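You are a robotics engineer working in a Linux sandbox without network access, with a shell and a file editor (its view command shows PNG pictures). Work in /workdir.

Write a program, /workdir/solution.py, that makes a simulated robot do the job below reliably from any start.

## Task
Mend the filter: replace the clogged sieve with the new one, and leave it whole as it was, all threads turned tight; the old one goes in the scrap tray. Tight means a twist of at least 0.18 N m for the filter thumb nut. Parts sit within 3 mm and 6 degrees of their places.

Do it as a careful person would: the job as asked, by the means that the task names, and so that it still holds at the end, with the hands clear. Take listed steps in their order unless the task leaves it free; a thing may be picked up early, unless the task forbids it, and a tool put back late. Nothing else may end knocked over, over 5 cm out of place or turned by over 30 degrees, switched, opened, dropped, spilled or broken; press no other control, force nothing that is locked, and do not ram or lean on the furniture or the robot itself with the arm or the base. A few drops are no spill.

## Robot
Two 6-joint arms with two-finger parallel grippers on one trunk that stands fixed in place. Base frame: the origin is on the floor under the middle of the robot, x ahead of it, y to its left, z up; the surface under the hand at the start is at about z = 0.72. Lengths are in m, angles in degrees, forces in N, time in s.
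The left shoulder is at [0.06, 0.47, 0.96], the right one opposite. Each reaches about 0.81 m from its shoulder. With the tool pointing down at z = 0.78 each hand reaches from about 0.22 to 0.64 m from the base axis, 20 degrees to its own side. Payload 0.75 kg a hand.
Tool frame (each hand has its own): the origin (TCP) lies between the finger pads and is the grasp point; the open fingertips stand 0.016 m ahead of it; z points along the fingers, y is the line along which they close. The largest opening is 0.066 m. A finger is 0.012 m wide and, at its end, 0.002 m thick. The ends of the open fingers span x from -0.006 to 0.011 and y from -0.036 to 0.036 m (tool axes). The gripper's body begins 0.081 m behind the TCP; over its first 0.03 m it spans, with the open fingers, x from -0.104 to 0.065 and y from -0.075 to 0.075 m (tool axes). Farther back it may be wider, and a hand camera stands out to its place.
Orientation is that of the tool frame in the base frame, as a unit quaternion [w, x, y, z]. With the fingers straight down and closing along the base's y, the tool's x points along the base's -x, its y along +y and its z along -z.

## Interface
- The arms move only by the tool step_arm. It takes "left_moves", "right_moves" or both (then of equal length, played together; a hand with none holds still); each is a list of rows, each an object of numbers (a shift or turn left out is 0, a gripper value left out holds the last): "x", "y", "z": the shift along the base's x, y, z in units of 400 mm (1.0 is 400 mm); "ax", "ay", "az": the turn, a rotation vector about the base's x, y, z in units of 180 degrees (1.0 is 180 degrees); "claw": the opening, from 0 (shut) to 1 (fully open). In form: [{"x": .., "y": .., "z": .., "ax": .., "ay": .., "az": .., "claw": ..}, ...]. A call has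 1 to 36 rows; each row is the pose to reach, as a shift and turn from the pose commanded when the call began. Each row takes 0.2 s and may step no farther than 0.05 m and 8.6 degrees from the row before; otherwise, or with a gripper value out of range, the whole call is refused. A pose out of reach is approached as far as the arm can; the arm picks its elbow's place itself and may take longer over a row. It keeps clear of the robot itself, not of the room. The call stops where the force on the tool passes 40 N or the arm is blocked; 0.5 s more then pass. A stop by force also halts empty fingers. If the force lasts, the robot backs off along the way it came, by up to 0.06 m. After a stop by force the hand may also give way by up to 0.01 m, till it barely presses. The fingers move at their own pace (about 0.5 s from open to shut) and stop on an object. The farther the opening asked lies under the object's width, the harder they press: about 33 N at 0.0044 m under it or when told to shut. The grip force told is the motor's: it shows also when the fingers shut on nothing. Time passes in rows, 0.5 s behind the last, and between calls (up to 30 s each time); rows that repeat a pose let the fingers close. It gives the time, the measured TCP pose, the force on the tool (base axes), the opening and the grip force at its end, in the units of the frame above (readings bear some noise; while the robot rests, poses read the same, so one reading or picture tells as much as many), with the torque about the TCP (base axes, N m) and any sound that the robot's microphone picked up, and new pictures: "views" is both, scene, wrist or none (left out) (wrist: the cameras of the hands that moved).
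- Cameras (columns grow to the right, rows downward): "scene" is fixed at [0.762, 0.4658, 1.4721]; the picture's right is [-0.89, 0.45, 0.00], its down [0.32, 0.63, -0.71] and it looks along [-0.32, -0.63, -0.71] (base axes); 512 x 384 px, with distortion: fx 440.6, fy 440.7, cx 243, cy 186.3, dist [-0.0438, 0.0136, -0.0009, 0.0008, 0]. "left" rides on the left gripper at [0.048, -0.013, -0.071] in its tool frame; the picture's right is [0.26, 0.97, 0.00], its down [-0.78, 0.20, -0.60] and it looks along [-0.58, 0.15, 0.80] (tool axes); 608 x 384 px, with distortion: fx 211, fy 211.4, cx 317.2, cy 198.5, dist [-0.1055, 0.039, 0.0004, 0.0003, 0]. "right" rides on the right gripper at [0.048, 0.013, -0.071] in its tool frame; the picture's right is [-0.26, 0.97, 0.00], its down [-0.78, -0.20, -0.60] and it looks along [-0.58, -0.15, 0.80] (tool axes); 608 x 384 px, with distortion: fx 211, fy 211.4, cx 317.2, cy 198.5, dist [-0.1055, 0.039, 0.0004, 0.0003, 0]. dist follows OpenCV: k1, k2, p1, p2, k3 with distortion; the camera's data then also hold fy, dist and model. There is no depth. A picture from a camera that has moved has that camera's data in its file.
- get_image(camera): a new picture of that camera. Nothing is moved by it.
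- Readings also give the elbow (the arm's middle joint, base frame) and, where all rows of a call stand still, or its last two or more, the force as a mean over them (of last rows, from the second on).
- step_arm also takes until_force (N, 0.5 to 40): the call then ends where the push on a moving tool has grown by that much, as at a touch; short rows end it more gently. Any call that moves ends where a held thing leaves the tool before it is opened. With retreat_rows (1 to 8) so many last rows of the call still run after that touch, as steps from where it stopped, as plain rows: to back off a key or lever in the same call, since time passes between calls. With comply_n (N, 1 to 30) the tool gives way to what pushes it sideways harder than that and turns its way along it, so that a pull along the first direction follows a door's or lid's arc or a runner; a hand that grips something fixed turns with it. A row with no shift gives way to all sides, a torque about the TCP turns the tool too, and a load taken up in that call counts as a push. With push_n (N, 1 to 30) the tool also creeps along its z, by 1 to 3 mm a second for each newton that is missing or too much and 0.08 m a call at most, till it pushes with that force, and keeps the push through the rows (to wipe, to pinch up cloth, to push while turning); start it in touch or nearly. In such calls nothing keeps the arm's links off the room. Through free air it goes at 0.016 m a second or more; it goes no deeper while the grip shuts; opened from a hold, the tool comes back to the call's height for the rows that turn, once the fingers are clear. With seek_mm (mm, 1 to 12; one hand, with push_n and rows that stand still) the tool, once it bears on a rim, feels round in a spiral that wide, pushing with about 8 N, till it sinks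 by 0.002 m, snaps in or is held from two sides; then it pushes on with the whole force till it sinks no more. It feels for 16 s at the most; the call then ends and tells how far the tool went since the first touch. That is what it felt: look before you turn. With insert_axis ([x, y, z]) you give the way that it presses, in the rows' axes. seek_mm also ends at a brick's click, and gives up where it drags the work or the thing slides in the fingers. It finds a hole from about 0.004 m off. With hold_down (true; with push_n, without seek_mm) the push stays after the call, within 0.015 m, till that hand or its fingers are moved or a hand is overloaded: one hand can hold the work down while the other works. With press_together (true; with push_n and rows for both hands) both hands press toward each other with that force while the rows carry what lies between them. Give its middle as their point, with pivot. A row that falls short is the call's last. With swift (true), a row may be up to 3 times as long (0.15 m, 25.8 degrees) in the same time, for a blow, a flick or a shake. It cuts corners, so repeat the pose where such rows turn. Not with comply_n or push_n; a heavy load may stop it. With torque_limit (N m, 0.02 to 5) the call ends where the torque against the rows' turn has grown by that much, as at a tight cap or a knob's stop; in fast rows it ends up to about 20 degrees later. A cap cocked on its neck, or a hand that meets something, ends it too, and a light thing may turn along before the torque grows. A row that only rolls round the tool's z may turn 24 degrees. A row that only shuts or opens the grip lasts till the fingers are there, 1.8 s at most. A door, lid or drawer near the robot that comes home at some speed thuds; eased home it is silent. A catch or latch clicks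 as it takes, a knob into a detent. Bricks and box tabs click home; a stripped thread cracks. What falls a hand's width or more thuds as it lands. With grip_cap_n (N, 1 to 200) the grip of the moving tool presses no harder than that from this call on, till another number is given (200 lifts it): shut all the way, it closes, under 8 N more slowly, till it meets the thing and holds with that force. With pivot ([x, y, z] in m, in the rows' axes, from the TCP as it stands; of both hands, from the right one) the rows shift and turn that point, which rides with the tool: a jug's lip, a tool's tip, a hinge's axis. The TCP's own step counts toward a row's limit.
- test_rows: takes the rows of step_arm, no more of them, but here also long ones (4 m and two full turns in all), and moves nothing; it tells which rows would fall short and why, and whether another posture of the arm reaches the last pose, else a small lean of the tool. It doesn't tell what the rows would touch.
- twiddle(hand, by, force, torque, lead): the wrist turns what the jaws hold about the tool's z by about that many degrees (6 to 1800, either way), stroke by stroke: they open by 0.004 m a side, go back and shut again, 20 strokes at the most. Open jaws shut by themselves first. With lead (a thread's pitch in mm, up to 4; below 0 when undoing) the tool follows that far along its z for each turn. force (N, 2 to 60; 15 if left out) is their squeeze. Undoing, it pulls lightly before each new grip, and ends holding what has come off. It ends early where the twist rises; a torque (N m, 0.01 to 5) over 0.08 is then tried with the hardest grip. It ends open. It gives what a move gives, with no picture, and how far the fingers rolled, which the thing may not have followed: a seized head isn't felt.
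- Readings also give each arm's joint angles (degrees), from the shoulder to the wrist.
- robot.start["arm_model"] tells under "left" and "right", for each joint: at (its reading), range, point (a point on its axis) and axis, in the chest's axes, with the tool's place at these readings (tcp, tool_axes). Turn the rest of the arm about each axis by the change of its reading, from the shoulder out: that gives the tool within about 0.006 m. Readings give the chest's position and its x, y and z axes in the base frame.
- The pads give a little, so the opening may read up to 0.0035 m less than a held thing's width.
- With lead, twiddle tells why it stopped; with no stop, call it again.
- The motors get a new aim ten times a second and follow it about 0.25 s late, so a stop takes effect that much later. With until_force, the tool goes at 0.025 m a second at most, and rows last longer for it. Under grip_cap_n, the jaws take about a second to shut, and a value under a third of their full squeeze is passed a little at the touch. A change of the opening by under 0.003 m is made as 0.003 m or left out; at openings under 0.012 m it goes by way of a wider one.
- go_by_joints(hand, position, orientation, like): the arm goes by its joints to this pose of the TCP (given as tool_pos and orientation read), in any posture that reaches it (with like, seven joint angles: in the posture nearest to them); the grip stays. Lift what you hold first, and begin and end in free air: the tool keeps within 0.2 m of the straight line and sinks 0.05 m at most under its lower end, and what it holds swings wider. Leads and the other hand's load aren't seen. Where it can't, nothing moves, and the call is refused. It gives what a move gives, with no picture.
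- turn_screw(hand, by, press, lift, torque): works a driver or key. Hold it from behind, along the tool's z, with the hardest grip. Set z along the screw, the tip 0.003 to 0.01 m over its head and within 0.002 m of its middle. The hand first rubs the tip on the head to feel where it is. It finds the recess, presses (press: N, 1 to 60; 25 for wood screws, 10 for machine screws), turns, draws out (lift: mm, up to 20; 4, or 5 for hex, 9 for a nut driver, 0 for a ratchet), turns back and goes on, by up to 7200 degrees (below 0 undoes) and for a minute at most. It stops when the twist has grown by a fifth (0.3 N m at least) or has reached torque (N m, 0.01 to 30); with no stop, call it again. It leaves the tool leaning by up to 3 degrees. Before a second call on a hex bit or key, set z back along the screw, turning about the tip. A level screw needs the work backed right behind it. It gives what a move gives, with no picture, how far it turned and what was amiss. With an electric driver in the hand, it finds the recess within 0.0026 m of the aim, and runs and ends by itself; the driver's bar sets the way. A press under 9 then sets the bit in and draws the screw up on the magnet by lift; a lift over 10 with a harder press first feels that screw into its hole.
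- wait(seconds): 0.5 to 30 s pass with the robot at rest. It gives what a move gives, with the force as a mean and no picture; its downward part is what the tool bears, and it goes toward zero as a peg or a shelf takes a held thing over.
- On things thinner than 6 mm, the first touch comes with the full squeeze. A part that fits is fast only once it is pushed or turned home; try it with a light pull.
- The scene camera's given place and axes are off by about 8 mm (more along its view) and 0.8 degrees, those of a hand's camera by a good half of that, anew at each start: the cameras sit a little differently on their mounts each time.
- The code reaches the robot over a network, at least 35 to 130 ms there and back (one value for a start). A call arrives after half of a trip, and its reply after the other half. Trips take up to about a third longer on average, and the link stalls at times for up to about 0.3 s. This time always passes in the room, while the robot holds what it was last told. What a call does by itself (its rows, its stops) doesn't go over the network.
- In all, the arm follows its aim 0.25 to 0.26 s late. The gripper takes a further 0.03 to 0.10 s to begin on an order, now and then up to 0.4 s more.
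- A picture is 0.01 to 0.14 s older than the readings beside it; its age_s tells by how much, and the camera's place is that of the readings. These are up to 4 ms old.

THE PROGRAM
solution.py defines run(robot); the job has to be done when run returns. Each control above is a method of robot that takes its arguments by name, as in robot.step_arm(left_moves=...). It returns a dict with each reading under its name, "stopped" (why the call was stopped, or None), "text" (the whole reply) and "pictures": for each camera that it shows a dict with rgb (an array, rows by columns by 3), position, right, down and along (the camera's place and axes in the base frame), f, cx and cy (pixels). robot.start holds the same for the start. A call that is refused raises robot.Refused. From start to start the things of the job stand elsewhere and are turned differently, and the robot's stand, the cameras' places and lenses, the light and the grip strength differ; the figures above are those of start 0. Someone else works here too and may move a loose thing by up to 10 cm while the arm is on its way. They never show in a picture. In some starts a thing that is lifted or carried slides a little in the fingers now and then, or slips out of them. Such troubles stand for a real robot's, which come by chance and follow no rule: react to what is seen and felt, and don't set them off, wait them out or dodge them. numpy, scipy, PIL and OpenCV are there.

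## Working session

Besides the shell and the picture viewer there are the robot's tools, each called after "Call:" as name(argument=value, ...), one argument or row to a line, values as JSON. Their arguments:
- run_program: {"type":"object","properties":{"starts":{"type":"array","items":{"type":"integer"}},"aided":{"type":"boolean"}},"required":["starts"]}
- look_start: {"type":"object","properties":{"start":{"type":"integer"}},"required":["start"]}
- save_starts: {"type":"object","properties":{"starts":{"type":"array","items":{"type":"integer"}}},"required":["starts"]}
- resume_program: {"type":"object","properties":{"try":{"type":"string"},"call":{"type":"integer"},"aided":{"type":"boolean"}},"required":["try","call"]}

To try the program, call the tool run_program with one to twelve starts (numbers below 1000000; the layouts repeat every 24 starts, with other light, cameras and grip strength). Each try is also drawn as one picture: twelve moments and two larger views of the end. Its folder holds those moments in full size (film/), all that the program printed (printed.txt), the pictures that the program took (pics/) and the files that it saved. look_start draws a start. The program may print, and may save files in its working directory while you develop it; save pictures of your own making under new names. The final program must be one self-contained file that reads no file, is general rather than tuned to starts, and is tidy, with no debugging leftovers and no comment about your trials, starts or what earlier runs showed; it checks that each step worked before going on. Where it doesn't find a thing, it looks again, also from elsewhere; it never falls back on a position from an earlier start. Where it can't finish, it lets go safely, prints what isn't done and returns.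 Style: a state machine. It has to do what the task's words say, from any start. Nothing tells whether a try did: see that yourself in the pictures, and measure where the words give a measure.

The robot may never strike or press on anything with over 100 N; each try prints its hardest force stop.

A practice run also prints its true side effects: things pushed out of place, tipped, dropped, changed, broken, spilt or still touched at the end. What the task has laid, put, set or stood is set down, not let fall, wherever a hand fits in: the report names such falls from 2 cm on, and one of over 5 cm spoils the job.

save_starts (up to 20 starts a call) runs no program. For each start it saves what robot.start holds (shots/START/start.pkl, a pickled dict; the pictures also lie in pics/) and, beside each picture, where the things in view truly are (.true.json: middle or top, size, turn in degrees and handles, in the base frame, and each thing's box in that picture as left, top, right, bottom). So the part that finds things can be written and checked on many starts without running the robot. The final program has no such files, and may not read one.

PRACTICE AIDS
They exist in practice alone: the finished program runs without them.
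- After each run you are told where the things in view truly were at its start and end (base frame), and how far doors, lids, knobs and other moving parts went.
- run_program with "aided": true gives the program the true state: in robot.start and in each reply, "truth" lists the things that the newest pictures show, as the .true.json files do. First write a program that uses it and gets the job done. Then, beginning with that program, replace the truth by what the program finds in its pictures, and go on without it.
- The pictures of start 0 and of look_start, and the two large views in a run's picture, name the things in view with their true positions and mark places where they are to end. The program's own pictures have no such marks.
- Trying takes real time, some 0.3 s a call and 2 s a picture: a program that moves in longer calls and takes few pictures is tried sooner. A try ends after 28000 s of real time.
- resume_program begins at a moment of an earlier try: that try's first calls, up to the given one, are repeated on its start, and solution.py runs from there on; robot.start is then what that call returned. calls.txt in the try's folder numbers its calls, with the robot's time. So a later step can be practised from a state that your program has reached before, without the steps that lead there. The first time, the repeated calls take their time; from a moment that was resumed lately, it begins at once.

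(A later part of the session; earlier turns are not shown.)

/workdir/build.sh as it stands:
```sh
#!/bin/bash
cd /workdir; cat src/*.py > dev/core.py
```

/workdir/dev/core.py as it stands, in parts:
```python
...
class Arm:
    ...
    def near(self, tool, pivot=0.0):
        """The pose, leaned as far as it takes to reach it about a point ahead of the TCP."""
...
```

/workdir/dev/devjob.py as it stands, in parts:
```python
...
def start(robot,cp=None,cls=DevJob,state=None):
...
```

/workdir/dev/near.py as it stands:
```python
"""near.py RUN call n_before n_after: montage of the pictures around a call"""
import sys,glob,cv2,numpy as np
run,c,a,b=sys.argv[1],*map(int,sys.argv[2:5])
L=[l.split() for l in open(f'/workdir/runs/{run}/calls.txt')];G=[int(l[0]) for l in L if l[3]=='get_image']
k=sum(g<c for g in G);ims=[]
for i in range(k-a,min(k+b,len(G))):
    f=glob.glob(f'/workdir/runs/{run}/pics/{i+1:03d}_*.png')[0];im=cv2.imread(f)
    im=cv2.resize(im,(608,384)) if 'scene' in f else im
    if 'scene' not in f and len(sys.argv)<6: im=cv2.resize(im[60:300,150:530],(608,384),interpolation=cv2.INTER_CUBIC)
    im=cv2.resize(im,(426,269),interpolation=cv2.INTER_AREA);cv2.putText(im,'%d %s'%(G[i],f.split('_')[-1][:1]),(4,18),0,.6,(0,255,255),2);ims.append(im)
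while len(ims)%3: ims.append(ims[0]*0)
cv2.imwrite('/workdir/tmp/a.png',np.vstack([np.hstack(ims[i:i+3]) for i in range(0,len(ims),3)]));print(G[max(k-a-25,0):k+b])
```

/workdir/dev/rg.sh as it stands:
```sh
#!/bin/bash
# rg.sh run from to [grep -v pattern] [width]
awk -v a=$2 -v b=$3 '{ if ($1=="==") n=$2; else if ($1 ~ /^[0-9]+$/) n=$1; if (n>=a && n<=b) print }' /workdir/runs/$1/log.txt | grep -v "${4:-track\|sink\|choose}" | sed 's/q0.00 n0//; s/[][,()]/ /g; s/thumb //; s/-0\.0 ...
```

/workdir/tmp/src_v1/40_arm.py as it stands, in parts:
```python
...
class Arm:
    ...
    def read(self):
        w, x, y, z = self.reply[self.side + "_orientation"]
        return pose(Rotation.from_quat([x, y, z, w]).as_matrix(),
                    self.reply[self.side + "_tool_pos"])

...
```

View /workdir/tmp/a.png

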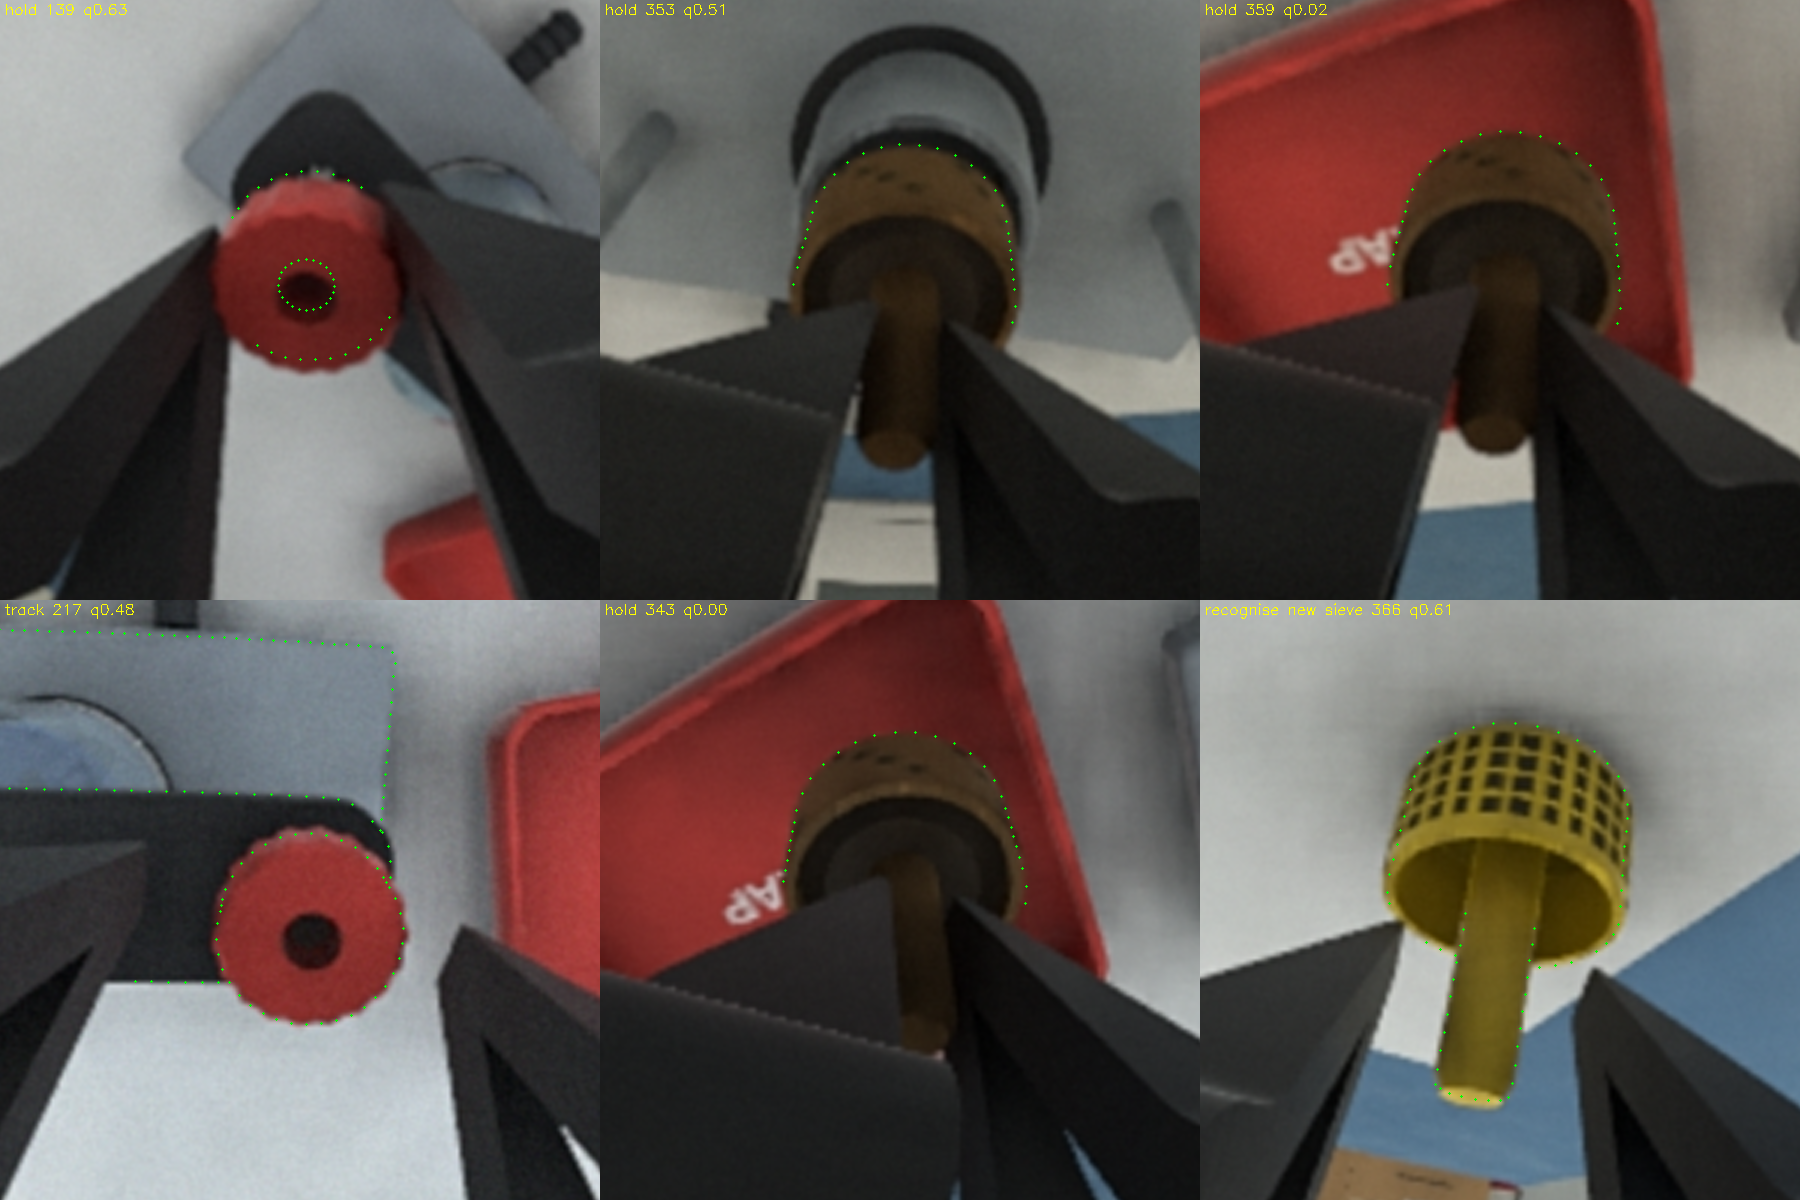

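```bash
cd /workdir; ls runs/048_start68/pics | grep png | sed -n '1,12p;60,66p;155,165p' | tr '\n' ' '; grep get_image runs/048_start68/calls.txt | sed -n '1,9p;57,63p' | cut -d' ' -f1 | tr '\n' ' '
```

```text
000_left.png 000_right.png 000_scene.png 001_scene.png 007_right.png 010_right.png 012_right.png 015_right.png 017_right.png 020_right.png 023_right.png 027_left.png 1437_right.png 1451_right.png 147_right.png 1484_right.png 1486_right.png 160_right.png 173_right.png 916_right.png 929_right.png 954_right.png 956_right.png 959_right.png 964_right.png 968_right.png 972_right.png 992_right.png 1 6 8 10 12 14 16 18 21 502 508 520 537 548 561 576 
```

```bash
cd /workdir; python - <<'E'
import re
s=open('dev/near.py').read()
s=s.replace("f=glob.glob(f'/workdir/runs/{run}/pics/{i+1:03d}_*.png')[0]","f=sorted(glob.glob(f'/workdir/runs/{run}/pics/*.png'),key=lambda f:int(f.split('/')[-1].split('_')[0]))[i+3]")
open('dev/near.py','w').write(s)
E
python dev/near.py 048_start68 490 5 4
```

```text
[132, 144, 160, 165, 167, 177, 180, 184, 200, 211, 224, 239, 251, 263, 275, 296, 311, 323, 338, 350, 362, 383, 395, 407, 419, 432, 444, 465, 477, 489, 494, 496, 502, 508]
```

View /workdir/tmp/a.png

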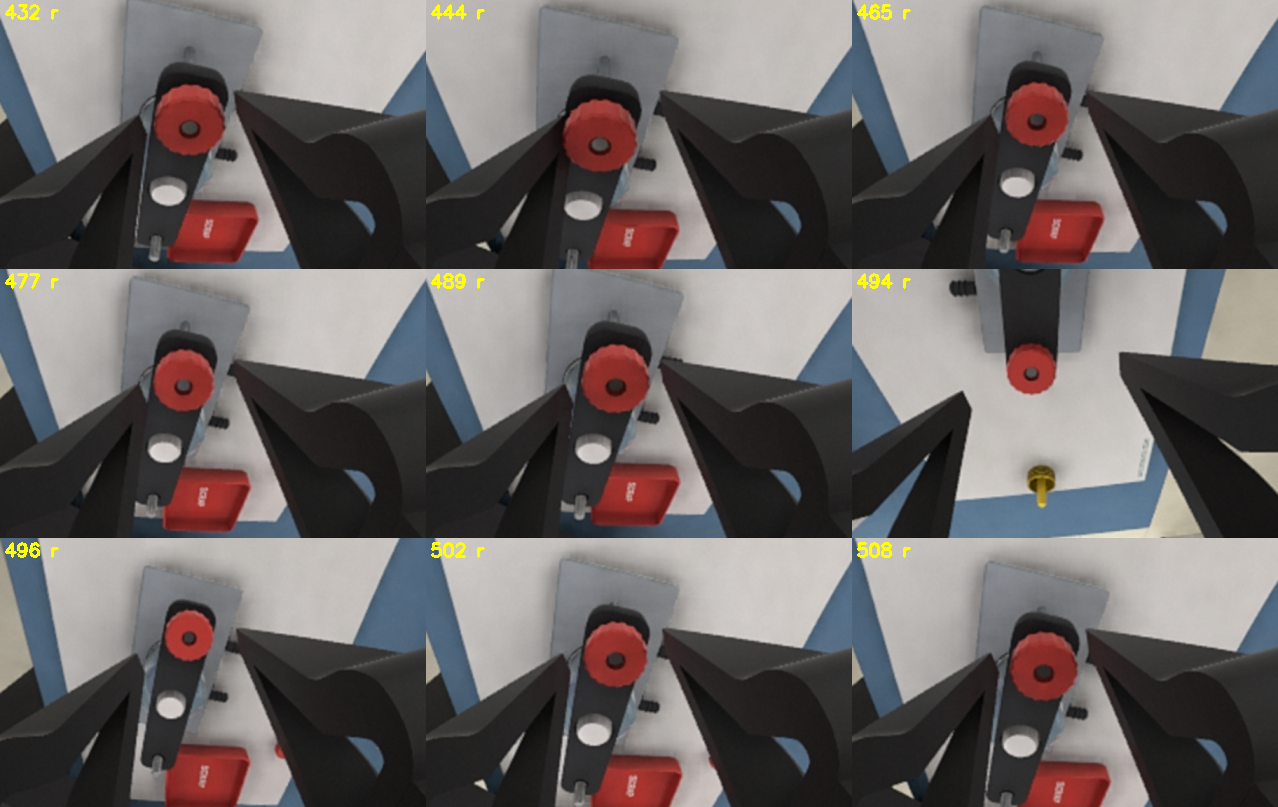

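```bash
cd /workdir; cat > dev/stub.py <<'E'
import sys;sys.path.insert(0,'/workdir/dev')
from devjob import *
def run(robot): start(robot)
E
cp dev/stub.py solution.py; ./build.sh
```

```text
(no output)
```

Call:
run_program(
  starts=[68,66,55,53,50,62],
  aided=true,
)

```text
start 68: the program ran to its end; ended at 1440 s after 1110 calls; force stops 0; side effects: none; picture: runs/049_start68/film.png
truly, at the start (base frame, m): filter housing middle [0.378, -0.059, 0.78], turned -143.0 degrees; new sieve middle [0.586, 0.119, 0.755], turned -135.0 degrees; baffle ring middle [0.372, -0.051, 0.775], turned -143.0 degrees; filter dome middle [0.372, -0.051, 0.782], turned -143.0 degrees; clamp bar middle [0.372, -0.051, 0.81], turned -143.0 degrees; filter thumb nut middle [0.42, -0.015, 0.823], turned -143.0 degrees; filter thumb nut middle [0.324, -0.087, 0.823], turned -143.0 degrees; scrap tray top [0.279, -0.217, 0.732], turned -135.0 degrees; filter service board middle [0.417, -0.051, 0.724], turned -135.0 degrees; scrap tray middle [0.279, -0.217, 0.74], turned -135.0 degrees; filter leaflet middle [0.723, -0.269, 0.853], turned -135.0 degrees
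truly, at the end (base frame, m): filter housing middle [0.379, -0.06, 0.78], turned -144.0 degrees; new sieve middle [0.373, -0.051, 0.771], turned -163.0 degrees; baffle ring middle [0.372, -0.051, 0.775], turned -149.0 degrees; filter dome middle [0.373, -0.051, 0.782], turned -52.0 degrees; clamp bar middle [0.373, -0.051, 0.81], turned -145.0 degrees; filter thumb nut middle [0.422, -0.016, 0.823], turned 92.0 degrees; filter thumb nut middle [0.324, -0.086, 0.824], turned -169.0 degrees; clogged sieve middle [0.28, -0.217, 0.759], turned -147.0 degrees; scrap tray top [0.279, -0.216, 0.732], turned -135.0 degrees; sliding glass door middle [0.506, -0.747, 1.112], slid to 1.15 (shut 0.0, open 1.15); scrap tray middle [0.279, -0.216, 0.74], turned -135.0 degrees; caddy leaflet middle [0.208, -0.816, 0.853], turned -135.0 degrees
truly, parts that move: sliding glass door slides from 0 (shut) to 1150 (open) mm: 1150 at the start, 1150 to 1150 on the way, 1150 at the end
The filter is mended.
== 1105 t1431 inspect thumb nut +0.06 [28s]

start 66: the program ran to its end; ended at 1452 s after 1077 calls; force stops 0; side effects: none; picture: runs/049_start66/film.png
truly, at the start (base frame, m): filter housing middle [0.474, -0.085, 0.78], turned -142.0 degrees; new sieve middle [0.62, 0.154, 0.755], turned -134.0 degrees; baffle ring middle [0.467, -0.076, 0.775], turned -142.0 degrees; filter dome middle [0.467, -0.076, 0.782], turned -142.0 degrees; clamp bar middle [0.467, -0.076, 0.81], turned -142.0 degrees; filter thumb nut middle [0.514, -0.039, 0.823], turned -142.0 degrees; filter thumb nut middle [0.42, -0.113, 0.823], turned -142.0 degrees; clogged sieve middle [0.467, -0.076, 0.771], turned -142.0 degrees; scrap tray top [0.317, -0.186, 0.732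], turned -134.0 degrees; scrap tray middle [0.317, -0.186, 0.74], turned -134.0 degrees; filter service board middle [0.453, -0.018, 0.724], turned -134.0 degrees; filter leaflet middle [0.734, -0.15, 0.853], turned -135.0 degrees
truly, at the end (base frame, m): filter housing middle [0.474, -0.086, 0.78], turned -143.0 degrees; new sieve middle [0.467, -0.077, 0.771], turned -158.0 degrees; baffle ring middle [0.467, -0.077, 0.775], turned 156.0 degrees; filter dome middle [0.467, -0.077, 0.782], turned -145.0 degrees; clamp bar middle [0.467, -0.077, 0.81], turned -144.0 degrees; filter thumb nut middle [0.515, -0.041, 0.823], turned -84.0 degrees; filter thumb nut middle [0.419, -0.113, 0.824], turned -138.0 degrees; clogged sieve middle [0.316, -0.184, 0.759], turned -148.0 degrees; scrap tray top [0.317, -0.186, 0.732], turned -134.0 degrees; sliding glass door middle [0.542, -0.712, 1.112], slid to 1.15 (shut 0.0, open 1.15); caddy leaflet middle [0.243, -0.78, 0.853], turned -135.0 degrees; scrap tray middle [0.317, -0.186, 0.74], turned -134.0 degrees
truly, parts that move: sliding glass door slides from 0 (shut) to 1150 (open) mm: 1150 at the start, 1150 to 1150 on the way, 1150 at the end
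The filter is mended.
== 1072 t1443 inspect thumb nut +0.06 [31s]

start 55: the program ran to its end; ended at 755 s after 634 calls; force stops 0; side effects: none; picture: runs/049_start55/film.png
truly, at the start (base frame, m): filter housing middle [0.551, 0.116, 0.78], turned -103.0 degrees; new sieve middle [0.467, 0.393, 0.755], turned -90.0 degrees; baffle ring middle [0.54, 0.119, 0.775], turned -103.0 degrees; filter dome middle [0.54, 0.119, 0.782], turned -103.0 degrees; clamp bar middle [0.54, 0.119, 0.81], turned -103.0 degrees; filter thumb nut middle [0.554, 0.177, 0.823], turned -103.0 degrees; filter thumb nut middle [0.527, 0.06, 0.823], turned -103.0 degrees; scrap tray top [0.488, -0.062, 0.732], turned -90.0 degrees; filter service board middle [0.468, 0.153, 0.724], turned -90.0 degrees; scrap tray middle [0.488, -0.062, 0.74], turned -90.0 degrees
truly, at the end (base frame, m): filter housing middle [0.543, 0.116, 0.78], turned -107.0 degrees; new sieve middle [0.533, 0.119, 0.771], turned -134.0 degrees; baffle ring middle [0.48, 0.144, 0.746], turned -165.0 degrees; filter dome middle [0.533, 0.277, 0.766], turned -90.0 degrees; clamp bar middle [0.395, 0.133, 0.734], turned -75.0 degrees; filter thumb nut middle [0.58, 0.353, 0.735], turned -111.0 degrees; filter thumb nut middle [0.363, -0.002, 0.735], turned -166.0 degrees; clogged sieve middle [0.484, -0.06, 0.759], turned -124.0 degrees; scrap tray top [0.488, -0.062, 0.732], turned -90.0 degrees
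Setback: no hand can take the baffle ring
Setback: no hand can take the baffle ring
Not done: the baffle ring isn't in place; the filter dome isn't in place; the clamp bar isn't in pla
== 631 t0 make_room baffle ring +0.00 [30s]

start 53: the program ran to its end; ended at 1816 s after 1499 calls; force stops 0; side effects: none; picture: runs/049_start53/film.png
truly, at the start (base frame, m): filter housing middle [0.4, -0.067, 0.78], turned -127.0 degrees; new sieve middle [0.634, 0.075, 0.755], turned -136.0 degrees; baffle ring middle [0.392, -0.061, 0.775], turned -127.0 degrees; filter dome middle [0.392, -0.061, 0.782], turned -127.0 degrees; clamp bar middle [0.392, -0.061, 0.81], turned -127.0 degrees; filter thumb nut middle [0.428, -0.013, 0.823], turned -127.0 degrees; filter thumb nut middle [0.355, -0.108, 0.823], turned -127.0 degrees; scrap tray top [0.323, -0.257, 0.732], turned -136.0 degrees; scrap tray middle [0.323, -0.257, 0.74], turned -136.0 degrees; filter leaflet middle [0.642, -0.373, 0.853], turned -134.0 degrees; filter service board middle [0.462, -0.093, 0.724], turned -136.0 degrees
truly, at the end (base frame, m): filter housing middle [0.397, -0.071, 0.78], turned -127.0 degrees; new sieve middle [0.389, -0.064, 0.771], turned -145.0 degrees; baffle ring middle [0.388, -0.065, 0.775], turned -131.0 degrees; filter dome middle [0.388, -0.065, 0.782], turned -124.0 degrees; clamp bar middle [0.388, -0.065, 0.81], turned -127.0 degrees; filter thumb nut middle [0.425, -0.017, 0.823], turned -38.0 degrees; filter thumb nut middle [0.352, -0.112, 0.824], turned -114.0 degrees; clogged sieve middle [0.321, -0.259, 0.759], turned -128.0 degrees; scrap tray top [0.322, -0.258, 0.732], turned -136.0 degrees; scrap tray middle [0.322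, -0.258, 0.74], turned -136.0 degrees; sliding glass door middle [0.542, -0.783, 1.112], slid to 1.15 (shut 0.0, open 1.15); filter leaflet middle [0.642, -0.373, 0.853], turned -134.0 degrees
truly, parts that move: sliding glass door slides from 0 (shut) to 1150 (open) mm: 1150 at the start, 1150 to 1150 on the way, 1150 at the end
Setback: the new sieve doesn't go home
The filter is mended.
== 1494 t1806 inspect thumb nut +0.06 [30s]

start 50: the program ran to its end; ended at 1534 s after 1183 calls; force stops 0; side effects: none; picture: runs/049_start50/film.png
truly, at the start (base frame, m): filter housing middle [0.41, -0.007, 0.78], turned -133.0 degrees; new sieve middle [0.652, 0.122, 0.755], turned -135.0 degrees; baffle ring middle [0.402, 0.0, 0.775], turned -133.0 degrees; filter dome middle [0.402, 0.0, 0.782], turned -133.0 degrees; clamp bar middle [0.402, 0.0, 0.81], turned -133.0 degrees; filter thumb nut middle [0.443, 0.044, 0.823], turned -133.0 degrees; filter thumb nut middle [0.361, -0.044, 0.823], turned -133.0 degrees; scrap tray top [0.346, -0.215, 0.732], turned -135.0 degrees; scrap tray middle [0.346, -0.215, 0.74], turned -135.0 degrees; filter service board middle [0.483, -0.048, 0.724], turned -135.0 degrees; filter leaflet middle [0.719, -0.342, 0.853], turned -139.0 degrees
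truly, at the end (base frame, m): filter housing middle [0.408, -0.008, 0.78], turned -130.0 degrees; baffle ring middle [0.4, -0.001, 0.775], turned -145.0 degrees; filter dome middle [0.4, -0.001, 0.782], turned -130.0 degrees; clamp bar middle [0.4, -0.001, 0.81], turned -130.0 degrees; filter thumb nut middle [0.438, 0.045, 0.823], turned 144.0 degrees; filter thumb nut middle [0.361, -0.047, 0.824], turned -129.0 degrees; clogged sieve middle [0.348, -0.213, 0.759], turned -146.0 degrees; scrap tray top [0.347, -0.216, 0.732], turned -135.0 degrees; scrap tray middle [0.347, -0.216, 0.74], turned -135.0 degrees; caddy leaflet middle [0.278, -0.816, 0.853], turned -135.0 degrees
truly, parts that move: sliding glass door slides from 0 (shut) to 1150 (open) mm: 1150 at the start, 1150 to 1150 on the way, 1150 at the end
The filter is mended.
== 1178 t1525 inspect thumb nut +0.06 [27s]

start 62: the program ran to its end; ended at 1531 s after 1196 calls; force stops 0; side effects: none; picture: runs/049_start62/film.png
truly, at the start (base frame, m): filter housing middle [0.484, -0.093, 0.78], turned -126.0 degrees; new sieve middle [0.654, 0.126, 0.755], turned -132.0 degrees; baffle ring middle [0.476, -0.087, 0.775], turned -126.0 degrees; filter dome middle [0.476, -0.087, 0.782], turned -126.0 degrees; clamp bar middle [0.476, -0.087, 0.81], turned -126.0 degrees; filter thumb nut middle [0.511, -0.038, 0.823], turned -126.0 degrees; filter thumb nut middle [0.441, -0.136, 0.823], turned -126.0 degrees; scrap tray top [0.363, -0.224, 0.732], turned -132.0 degrees; scrap tray middle [0.363, -0.224, 0.74], turned -132.0 degrees; filter service board middle [0.493, -0.052, 0.724], turned -132.0 degrees; filter leaflet middle [0.782, -0.211, 0.853], turned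 -141.0 degrees
truly, at the end (base frame, m): filter housing middle [0.482, -0.095, 0.78], turned -125.0 degrees; new sieve middle [0.473, -0.088, 0.771], turned -154.0 degrees; baffle ring middle [0.473, -0.088, 0.775], turned -126.0 degrees; filter dome middle [0.472, -0.088, 0.782], turned -123.0 degrees; clamp bar middle [0.472, -0.089, 0.81], turned -125.0 degrees; filter thumb nut middle [0.507, -0.039, 0.823], turned -36.0 degrees; filter thumb nut middle [0.438, -0.137, 0.824], turned -129.0 degrees; clogged sieve middle [0.366, -0.225, 0.759], turned -131.0 degrees; scrap tray top [0.362, -0.225, 0.732], turned -132.0 degrees; scrap tray middle [0.362, -0.225, 0.74], turned -132.0 degrees; sliding glass door middle [0.577, -0.747, 1.112], slid to 1.15 (shut 0.0, open 1.15); caddy leaflet middle [0.278, -0.816, 0.853], turned -135.0 degrees
truly, parts that move: sliding glass door slides from 0 (shut) to 1150 (open) mm: 1150 at the start, 1150 to 1150 on the way, 1150 at the end
The filter is mended.
== 1191 t1522 inspect thumb nut +0.06 [30s]
```

```bash
cd /workdir; cp dev/solution_048.py solution.py; grep -n "^Setback\|^LOST\|^STOPPED\|^MOVED" runs/049_*/log.txt | cut -c9-170 | head -24; dev/rg.sh 049_start55 515 580 'sink\|choose' 150 | tail -50
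```

```text
_start53/log.txt:360:Setback: the new sieve doesn't go home
_start55/log.txt:286:STOPPED 447 stopped in row 6 (left hand): the held thing left the tool; the commanded pose is now the measured one
_start55/log.txt:287:Setback: stopped in row 6 (left hand): the held thing left the tool; the commanded pose is now the measured one
_start55/log.txt:290:LOST [([0.481, 0.144, 0.746], -165.0, 34)]
_start55/log.txt:364:Setback: no hand can take the baffle ring
_start55/log.txt:375:Setback: no hand can take the baffle ring
_start55/log.txt:386:Setback: no hand can take the baffle ring
_start55/log.txt:397:Setback: no hand can take the baffle ring
_start55/log.txt:408:Setback: no hand can take the baffle ring
_start55/log.txt:419:Setback: no hand can take the baffle ring
_start55/log.txt:430:Setback: no hand can take the baffle ring
_start55/log.txt:439:Setback: no hand can take the baffle ring
_start55/log.txt:450:Setback: no hand can take the baffle ring
_start55/log.txt:461:Setback: no hand can take the baffle ring
 522 l over gate 1.5 0.2 3.0 | -0.3 0.8 0 o10.4 F 10.3 -6.7 1.2 Mz 0.02 0.534 0.118 0.803 -137.0 1 
 532 l in gate -2.0 -0.3 -2.7 | 0.1 0.3 0 o10.4 F 1.2 -1.0 -2.6 Mz -0.01 0.532 0.12 0.797 -137.0 0 
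 547 l rests -0.3 o10.4 F 7.0 -3.5 7.4 Mz 0.01 0.533 0.119 0.771 -134.0 0 
 550 l track q0.64 n236 0.3 0.7 0.5 | 0.1 0.2 -0.1 o30.4 F 1.8 -1.7 -5.4 Mz 0.08 0.533 0.119 0.771 -134.0 0 
 550 l examine new sieve q0.80 n22 0.1 -0.4 0.2 | 0 0 0 o30.4 F 1.8 -1.7 -5.4 Mz 0.08 0.533 0.119 0.771 -134.0 0 
SITS new sieve 0.2
== 550 t0 take baffle ring +0.00 20s 
== 550 t0 make_room baffle ring +0.00 20s 
Setback: no hand can take the baffle ring
== 550 t0 recover baffle ring +0.00 20s 
RECOVER baffle ring 0.0304 0.5321 0.1312 0.8354 
== 553 t687 search baffle ring +0.00 20s 
 556 l recognise baffle ring q0.54 n66 -0.9 -0.2 0.3 | 0 0 0 o65.4 F 14.9 -10.0 -0.1 Mz -0.06 0.48 0.144 0.746 -165.0 34 
 558 l recognise baffle ring q0.51 n66 -1.0 -1.6 0.3 | 0 0 0.1 o65.4 F 13.5 -9.9 0.9 Mz -0.07 0.48 0.144 0.746 -165.0 34 
 560 l recognise baffle ring q0.62 n66 -3.5 0.2 -0.2 | 0 0 -0.1 o65.4 F 9.5 -8.9 0.1 Mz -0.12 0.48 0.144 0.746 -165.0 34 
== 560 t0 take baffle ring +0.00 21s 
== 560 t0 make_room baffle ring +0.00 21s 
Setback: no hand can take the baffle ring
== 560 t0 recover baffle ring +0.00 21s 
RECOVER baffle ring 0.0654 0.3866 0.1696 0.9295 
== 562 t694 search baffle ring +0.00 21s 
 565 l recognise baffle ring q0.42 n66 -0.1 0.7 0.3 | 0 0 -0.1 o65.4 F -11.7 8.7 -0.1 Mz -0.09 0.48 0.144 0.746 -165.0 34 
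 567 l recognise baffle ring q0.43 n66 -0.5 0.6 0.2 | 0 0 -0.2 o65.4 F 14.3 -10.0 -1.9 Mz -0.1 0.48 0.144 0.746 -165.0 34 
 569 l recognise baffle ring q0.57 n66 1.5 -0.7 0.2 | 0 0 -0.1 o65.4 F 10.2 -7.5 -2.6 Mz -0.07 0.48 0.144 0.746 -165.0 34 
== 569 t0 take baffle ring +0.00 22s 
== 569 t0 make_room baffle ring +0.00 22s 
Setback: no hand can take the baffle ring
== 569 t0 recover baffle ring +0.00 22s 
RECOVER baffle ring 0.0654 0.387 0.1708 0.8678 
== 572 t702 search baffle ring +0.00 22s 
 575 l recognise baffle ring q0.46 n66 -3.2 0.8 -0.1 | 0 0 0 o65.4 F -12.2 10.0 0 Mz -0.11 0.48 0.144 0.746 -165.0 34 
 577 l recognise baffle ring q0.50 n66 -1.1 -1.1 0.2 | 0 0 0.1 o65.4 F 13.7 -10.7 -0.2 Mz -0.07 0.48 0.144 0.746 -165.0 34 
 579 l recognise baffle ring q0.62 n66 -2.2 -0.7 -0.1 | 0 0 -0.1 o65.4 F 9.5 -7.2 -0.5 Mz -0.03 0.48 0.144 0.746 -165.0 34 
== 579 t0 take baffle ring +0.00 23s 
== 579 t0 make_room baffle ring +0.00 24s 
Setback: no hand can take the baffle ring
== 579 t0 recover baffle ring +0.00 24s 
RECOVER baffle ring 0.0654 0.3872 0.1678 0.8984 
```

View /workdir/runs/049_start55/film.png

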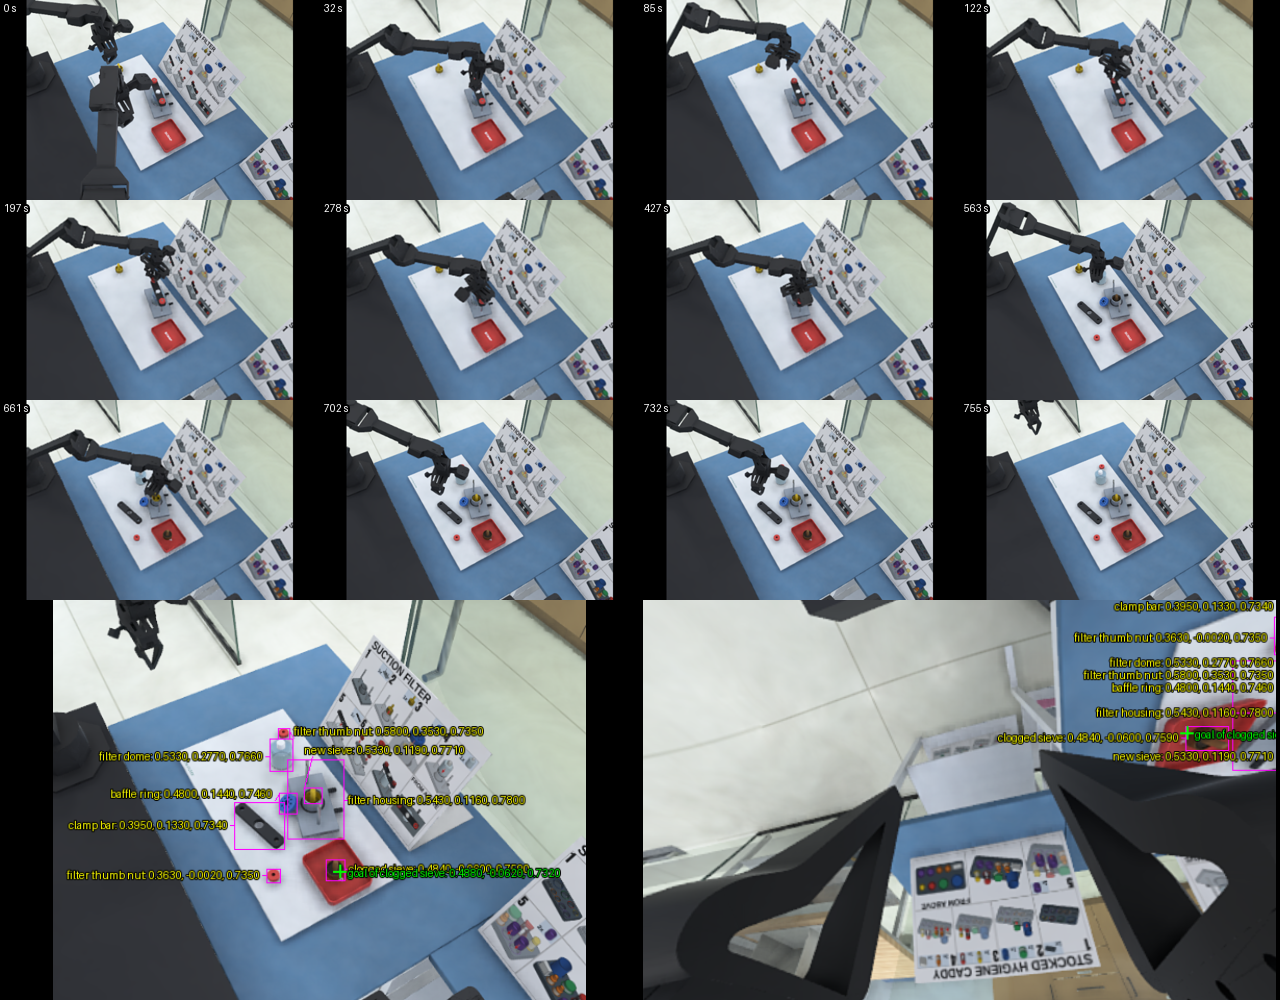

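```bash
cd /workdir; dev/rg.sh 049_start55 425 460 'sink\|choose' 150; echo; dev/rg.sh 049_start53 540 720 'sink\|choose\|track' 140 | grep -n -B14 -A14 "Setback" | cut -d- -f2-; echo; grep -h -B3 "^LOST" runs/*/log.txt | grep "LOST\|RECOVER" | cut -c1-140; ls -d runs/0[3-4]* | wc -l
```

```text
 425 l track q0.72 n238 -0.1 0.1 0 | 0.2 0.2 -0.3 o65.2 F -1.6 0.5 2.7 Mz -0.02 0.533 0.119 0.775 -107.0 0 
 425 l examine baffle ring q0.94 n46 -0.1 -0.1 0.1 | 0 0 0 o65.2 F -1.6 0.5 2.7 Mz -0.02 0.533 0.119 0.775 -107.0 0 
 428 l track q0.71 n217 -0.4 0.2 0 | 0.2 0.2 0 o65.2 F -7.6 4.9 2.0 Mz -0.08 0.533 0.119 0.775 -107.0 0 
 428 l examine baffle ring q0.96 n50 0 0.1 0.1 | 0 0.1 0 o65.2 F -7.6 4.9 2.0 Mz -0.08 0.533 0.119 0.775 -107.0 0 
 440 l track q0.74 n201 -0.4 -0.1 0.1 | 0.2 0.3 0 o65.2 F 3.4 -2.5 0 Mz -0.01 0.533 0.119 0.775 -107.0 0 
 440 l examine baffle ring q0.95 n50 -0.1 0 0.2 | -0.1 0.2 0 o65.2 F 3.4 -2.5 0 Mz -0.01 0.533 0.119 0.775 -107.0 0 
 443 l pull 13.9 o45.8 F -6.5 4.2 -3.8 Mz -0.02 0.535 0.118 0.789 -107.0 0 
 445 l hold q0.92 n55 -0.3 -0.1 0.4 | 0 -0.1 0 o45.8 F 17.7 -11.9 -2.4 Mz 0.01 0.537 0.118 0.817 -107.0 1 
== 445 t0 set_down baffle ring +0.00 16s 
STOPPED 447 stopped in row 6 left hand : the held thing left the tool; the commanded pose is now the measured one
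Setback: stopped in row 6 left hand : the held thing left the tool; the commanded pose is now the measured one
== 447 t562 recover baffle ring +0.00 17s 
RECOVER baffle ring 0 0.4759 0.209 0.8534 
LOST 0.481 0.144 0.746 -165.0 34 
== 451 t566 search baffle ring +0.00 17s 
 454 l recognise baffle ring q0.51 n66 -1.3 0.8 0.3 | 0 0 0.1 o65.0 F 0.1 0.7 -5.8 Mz -0.15 0.481 0.144 0.746 -165.0 34 
 456 l recognise baffle ring q0.47 n66 0 0.3 0.2 | 0 0 0.2 o65.0 F -11.4 9.0 -1.7 Mz 0.06 0.481 0.144 0.746 -165.0 34 
 458 l recognise baffle ring q0.58 n66 -0.5 -1.6 -0.1 | 0 0.0 -0.2 o65.0 F 9.6 -7.6 -0.9 Mz -0.12 0.481 0.144 0.746 -165.0 34 
== 458 t0 take clogged sieve +0.00 17s 


RECOVER clamp bar 0.0 [0.4895 0.1436 0.8615]
LOST [([0.486, 0.141, 0.81], -102.0, 0)]
RECOVER baffle ring 0.0 [0.4759 0.209  0.8534]
LOST [([0.481, 0.144, 0.746], -165.0, 34)]
73
```

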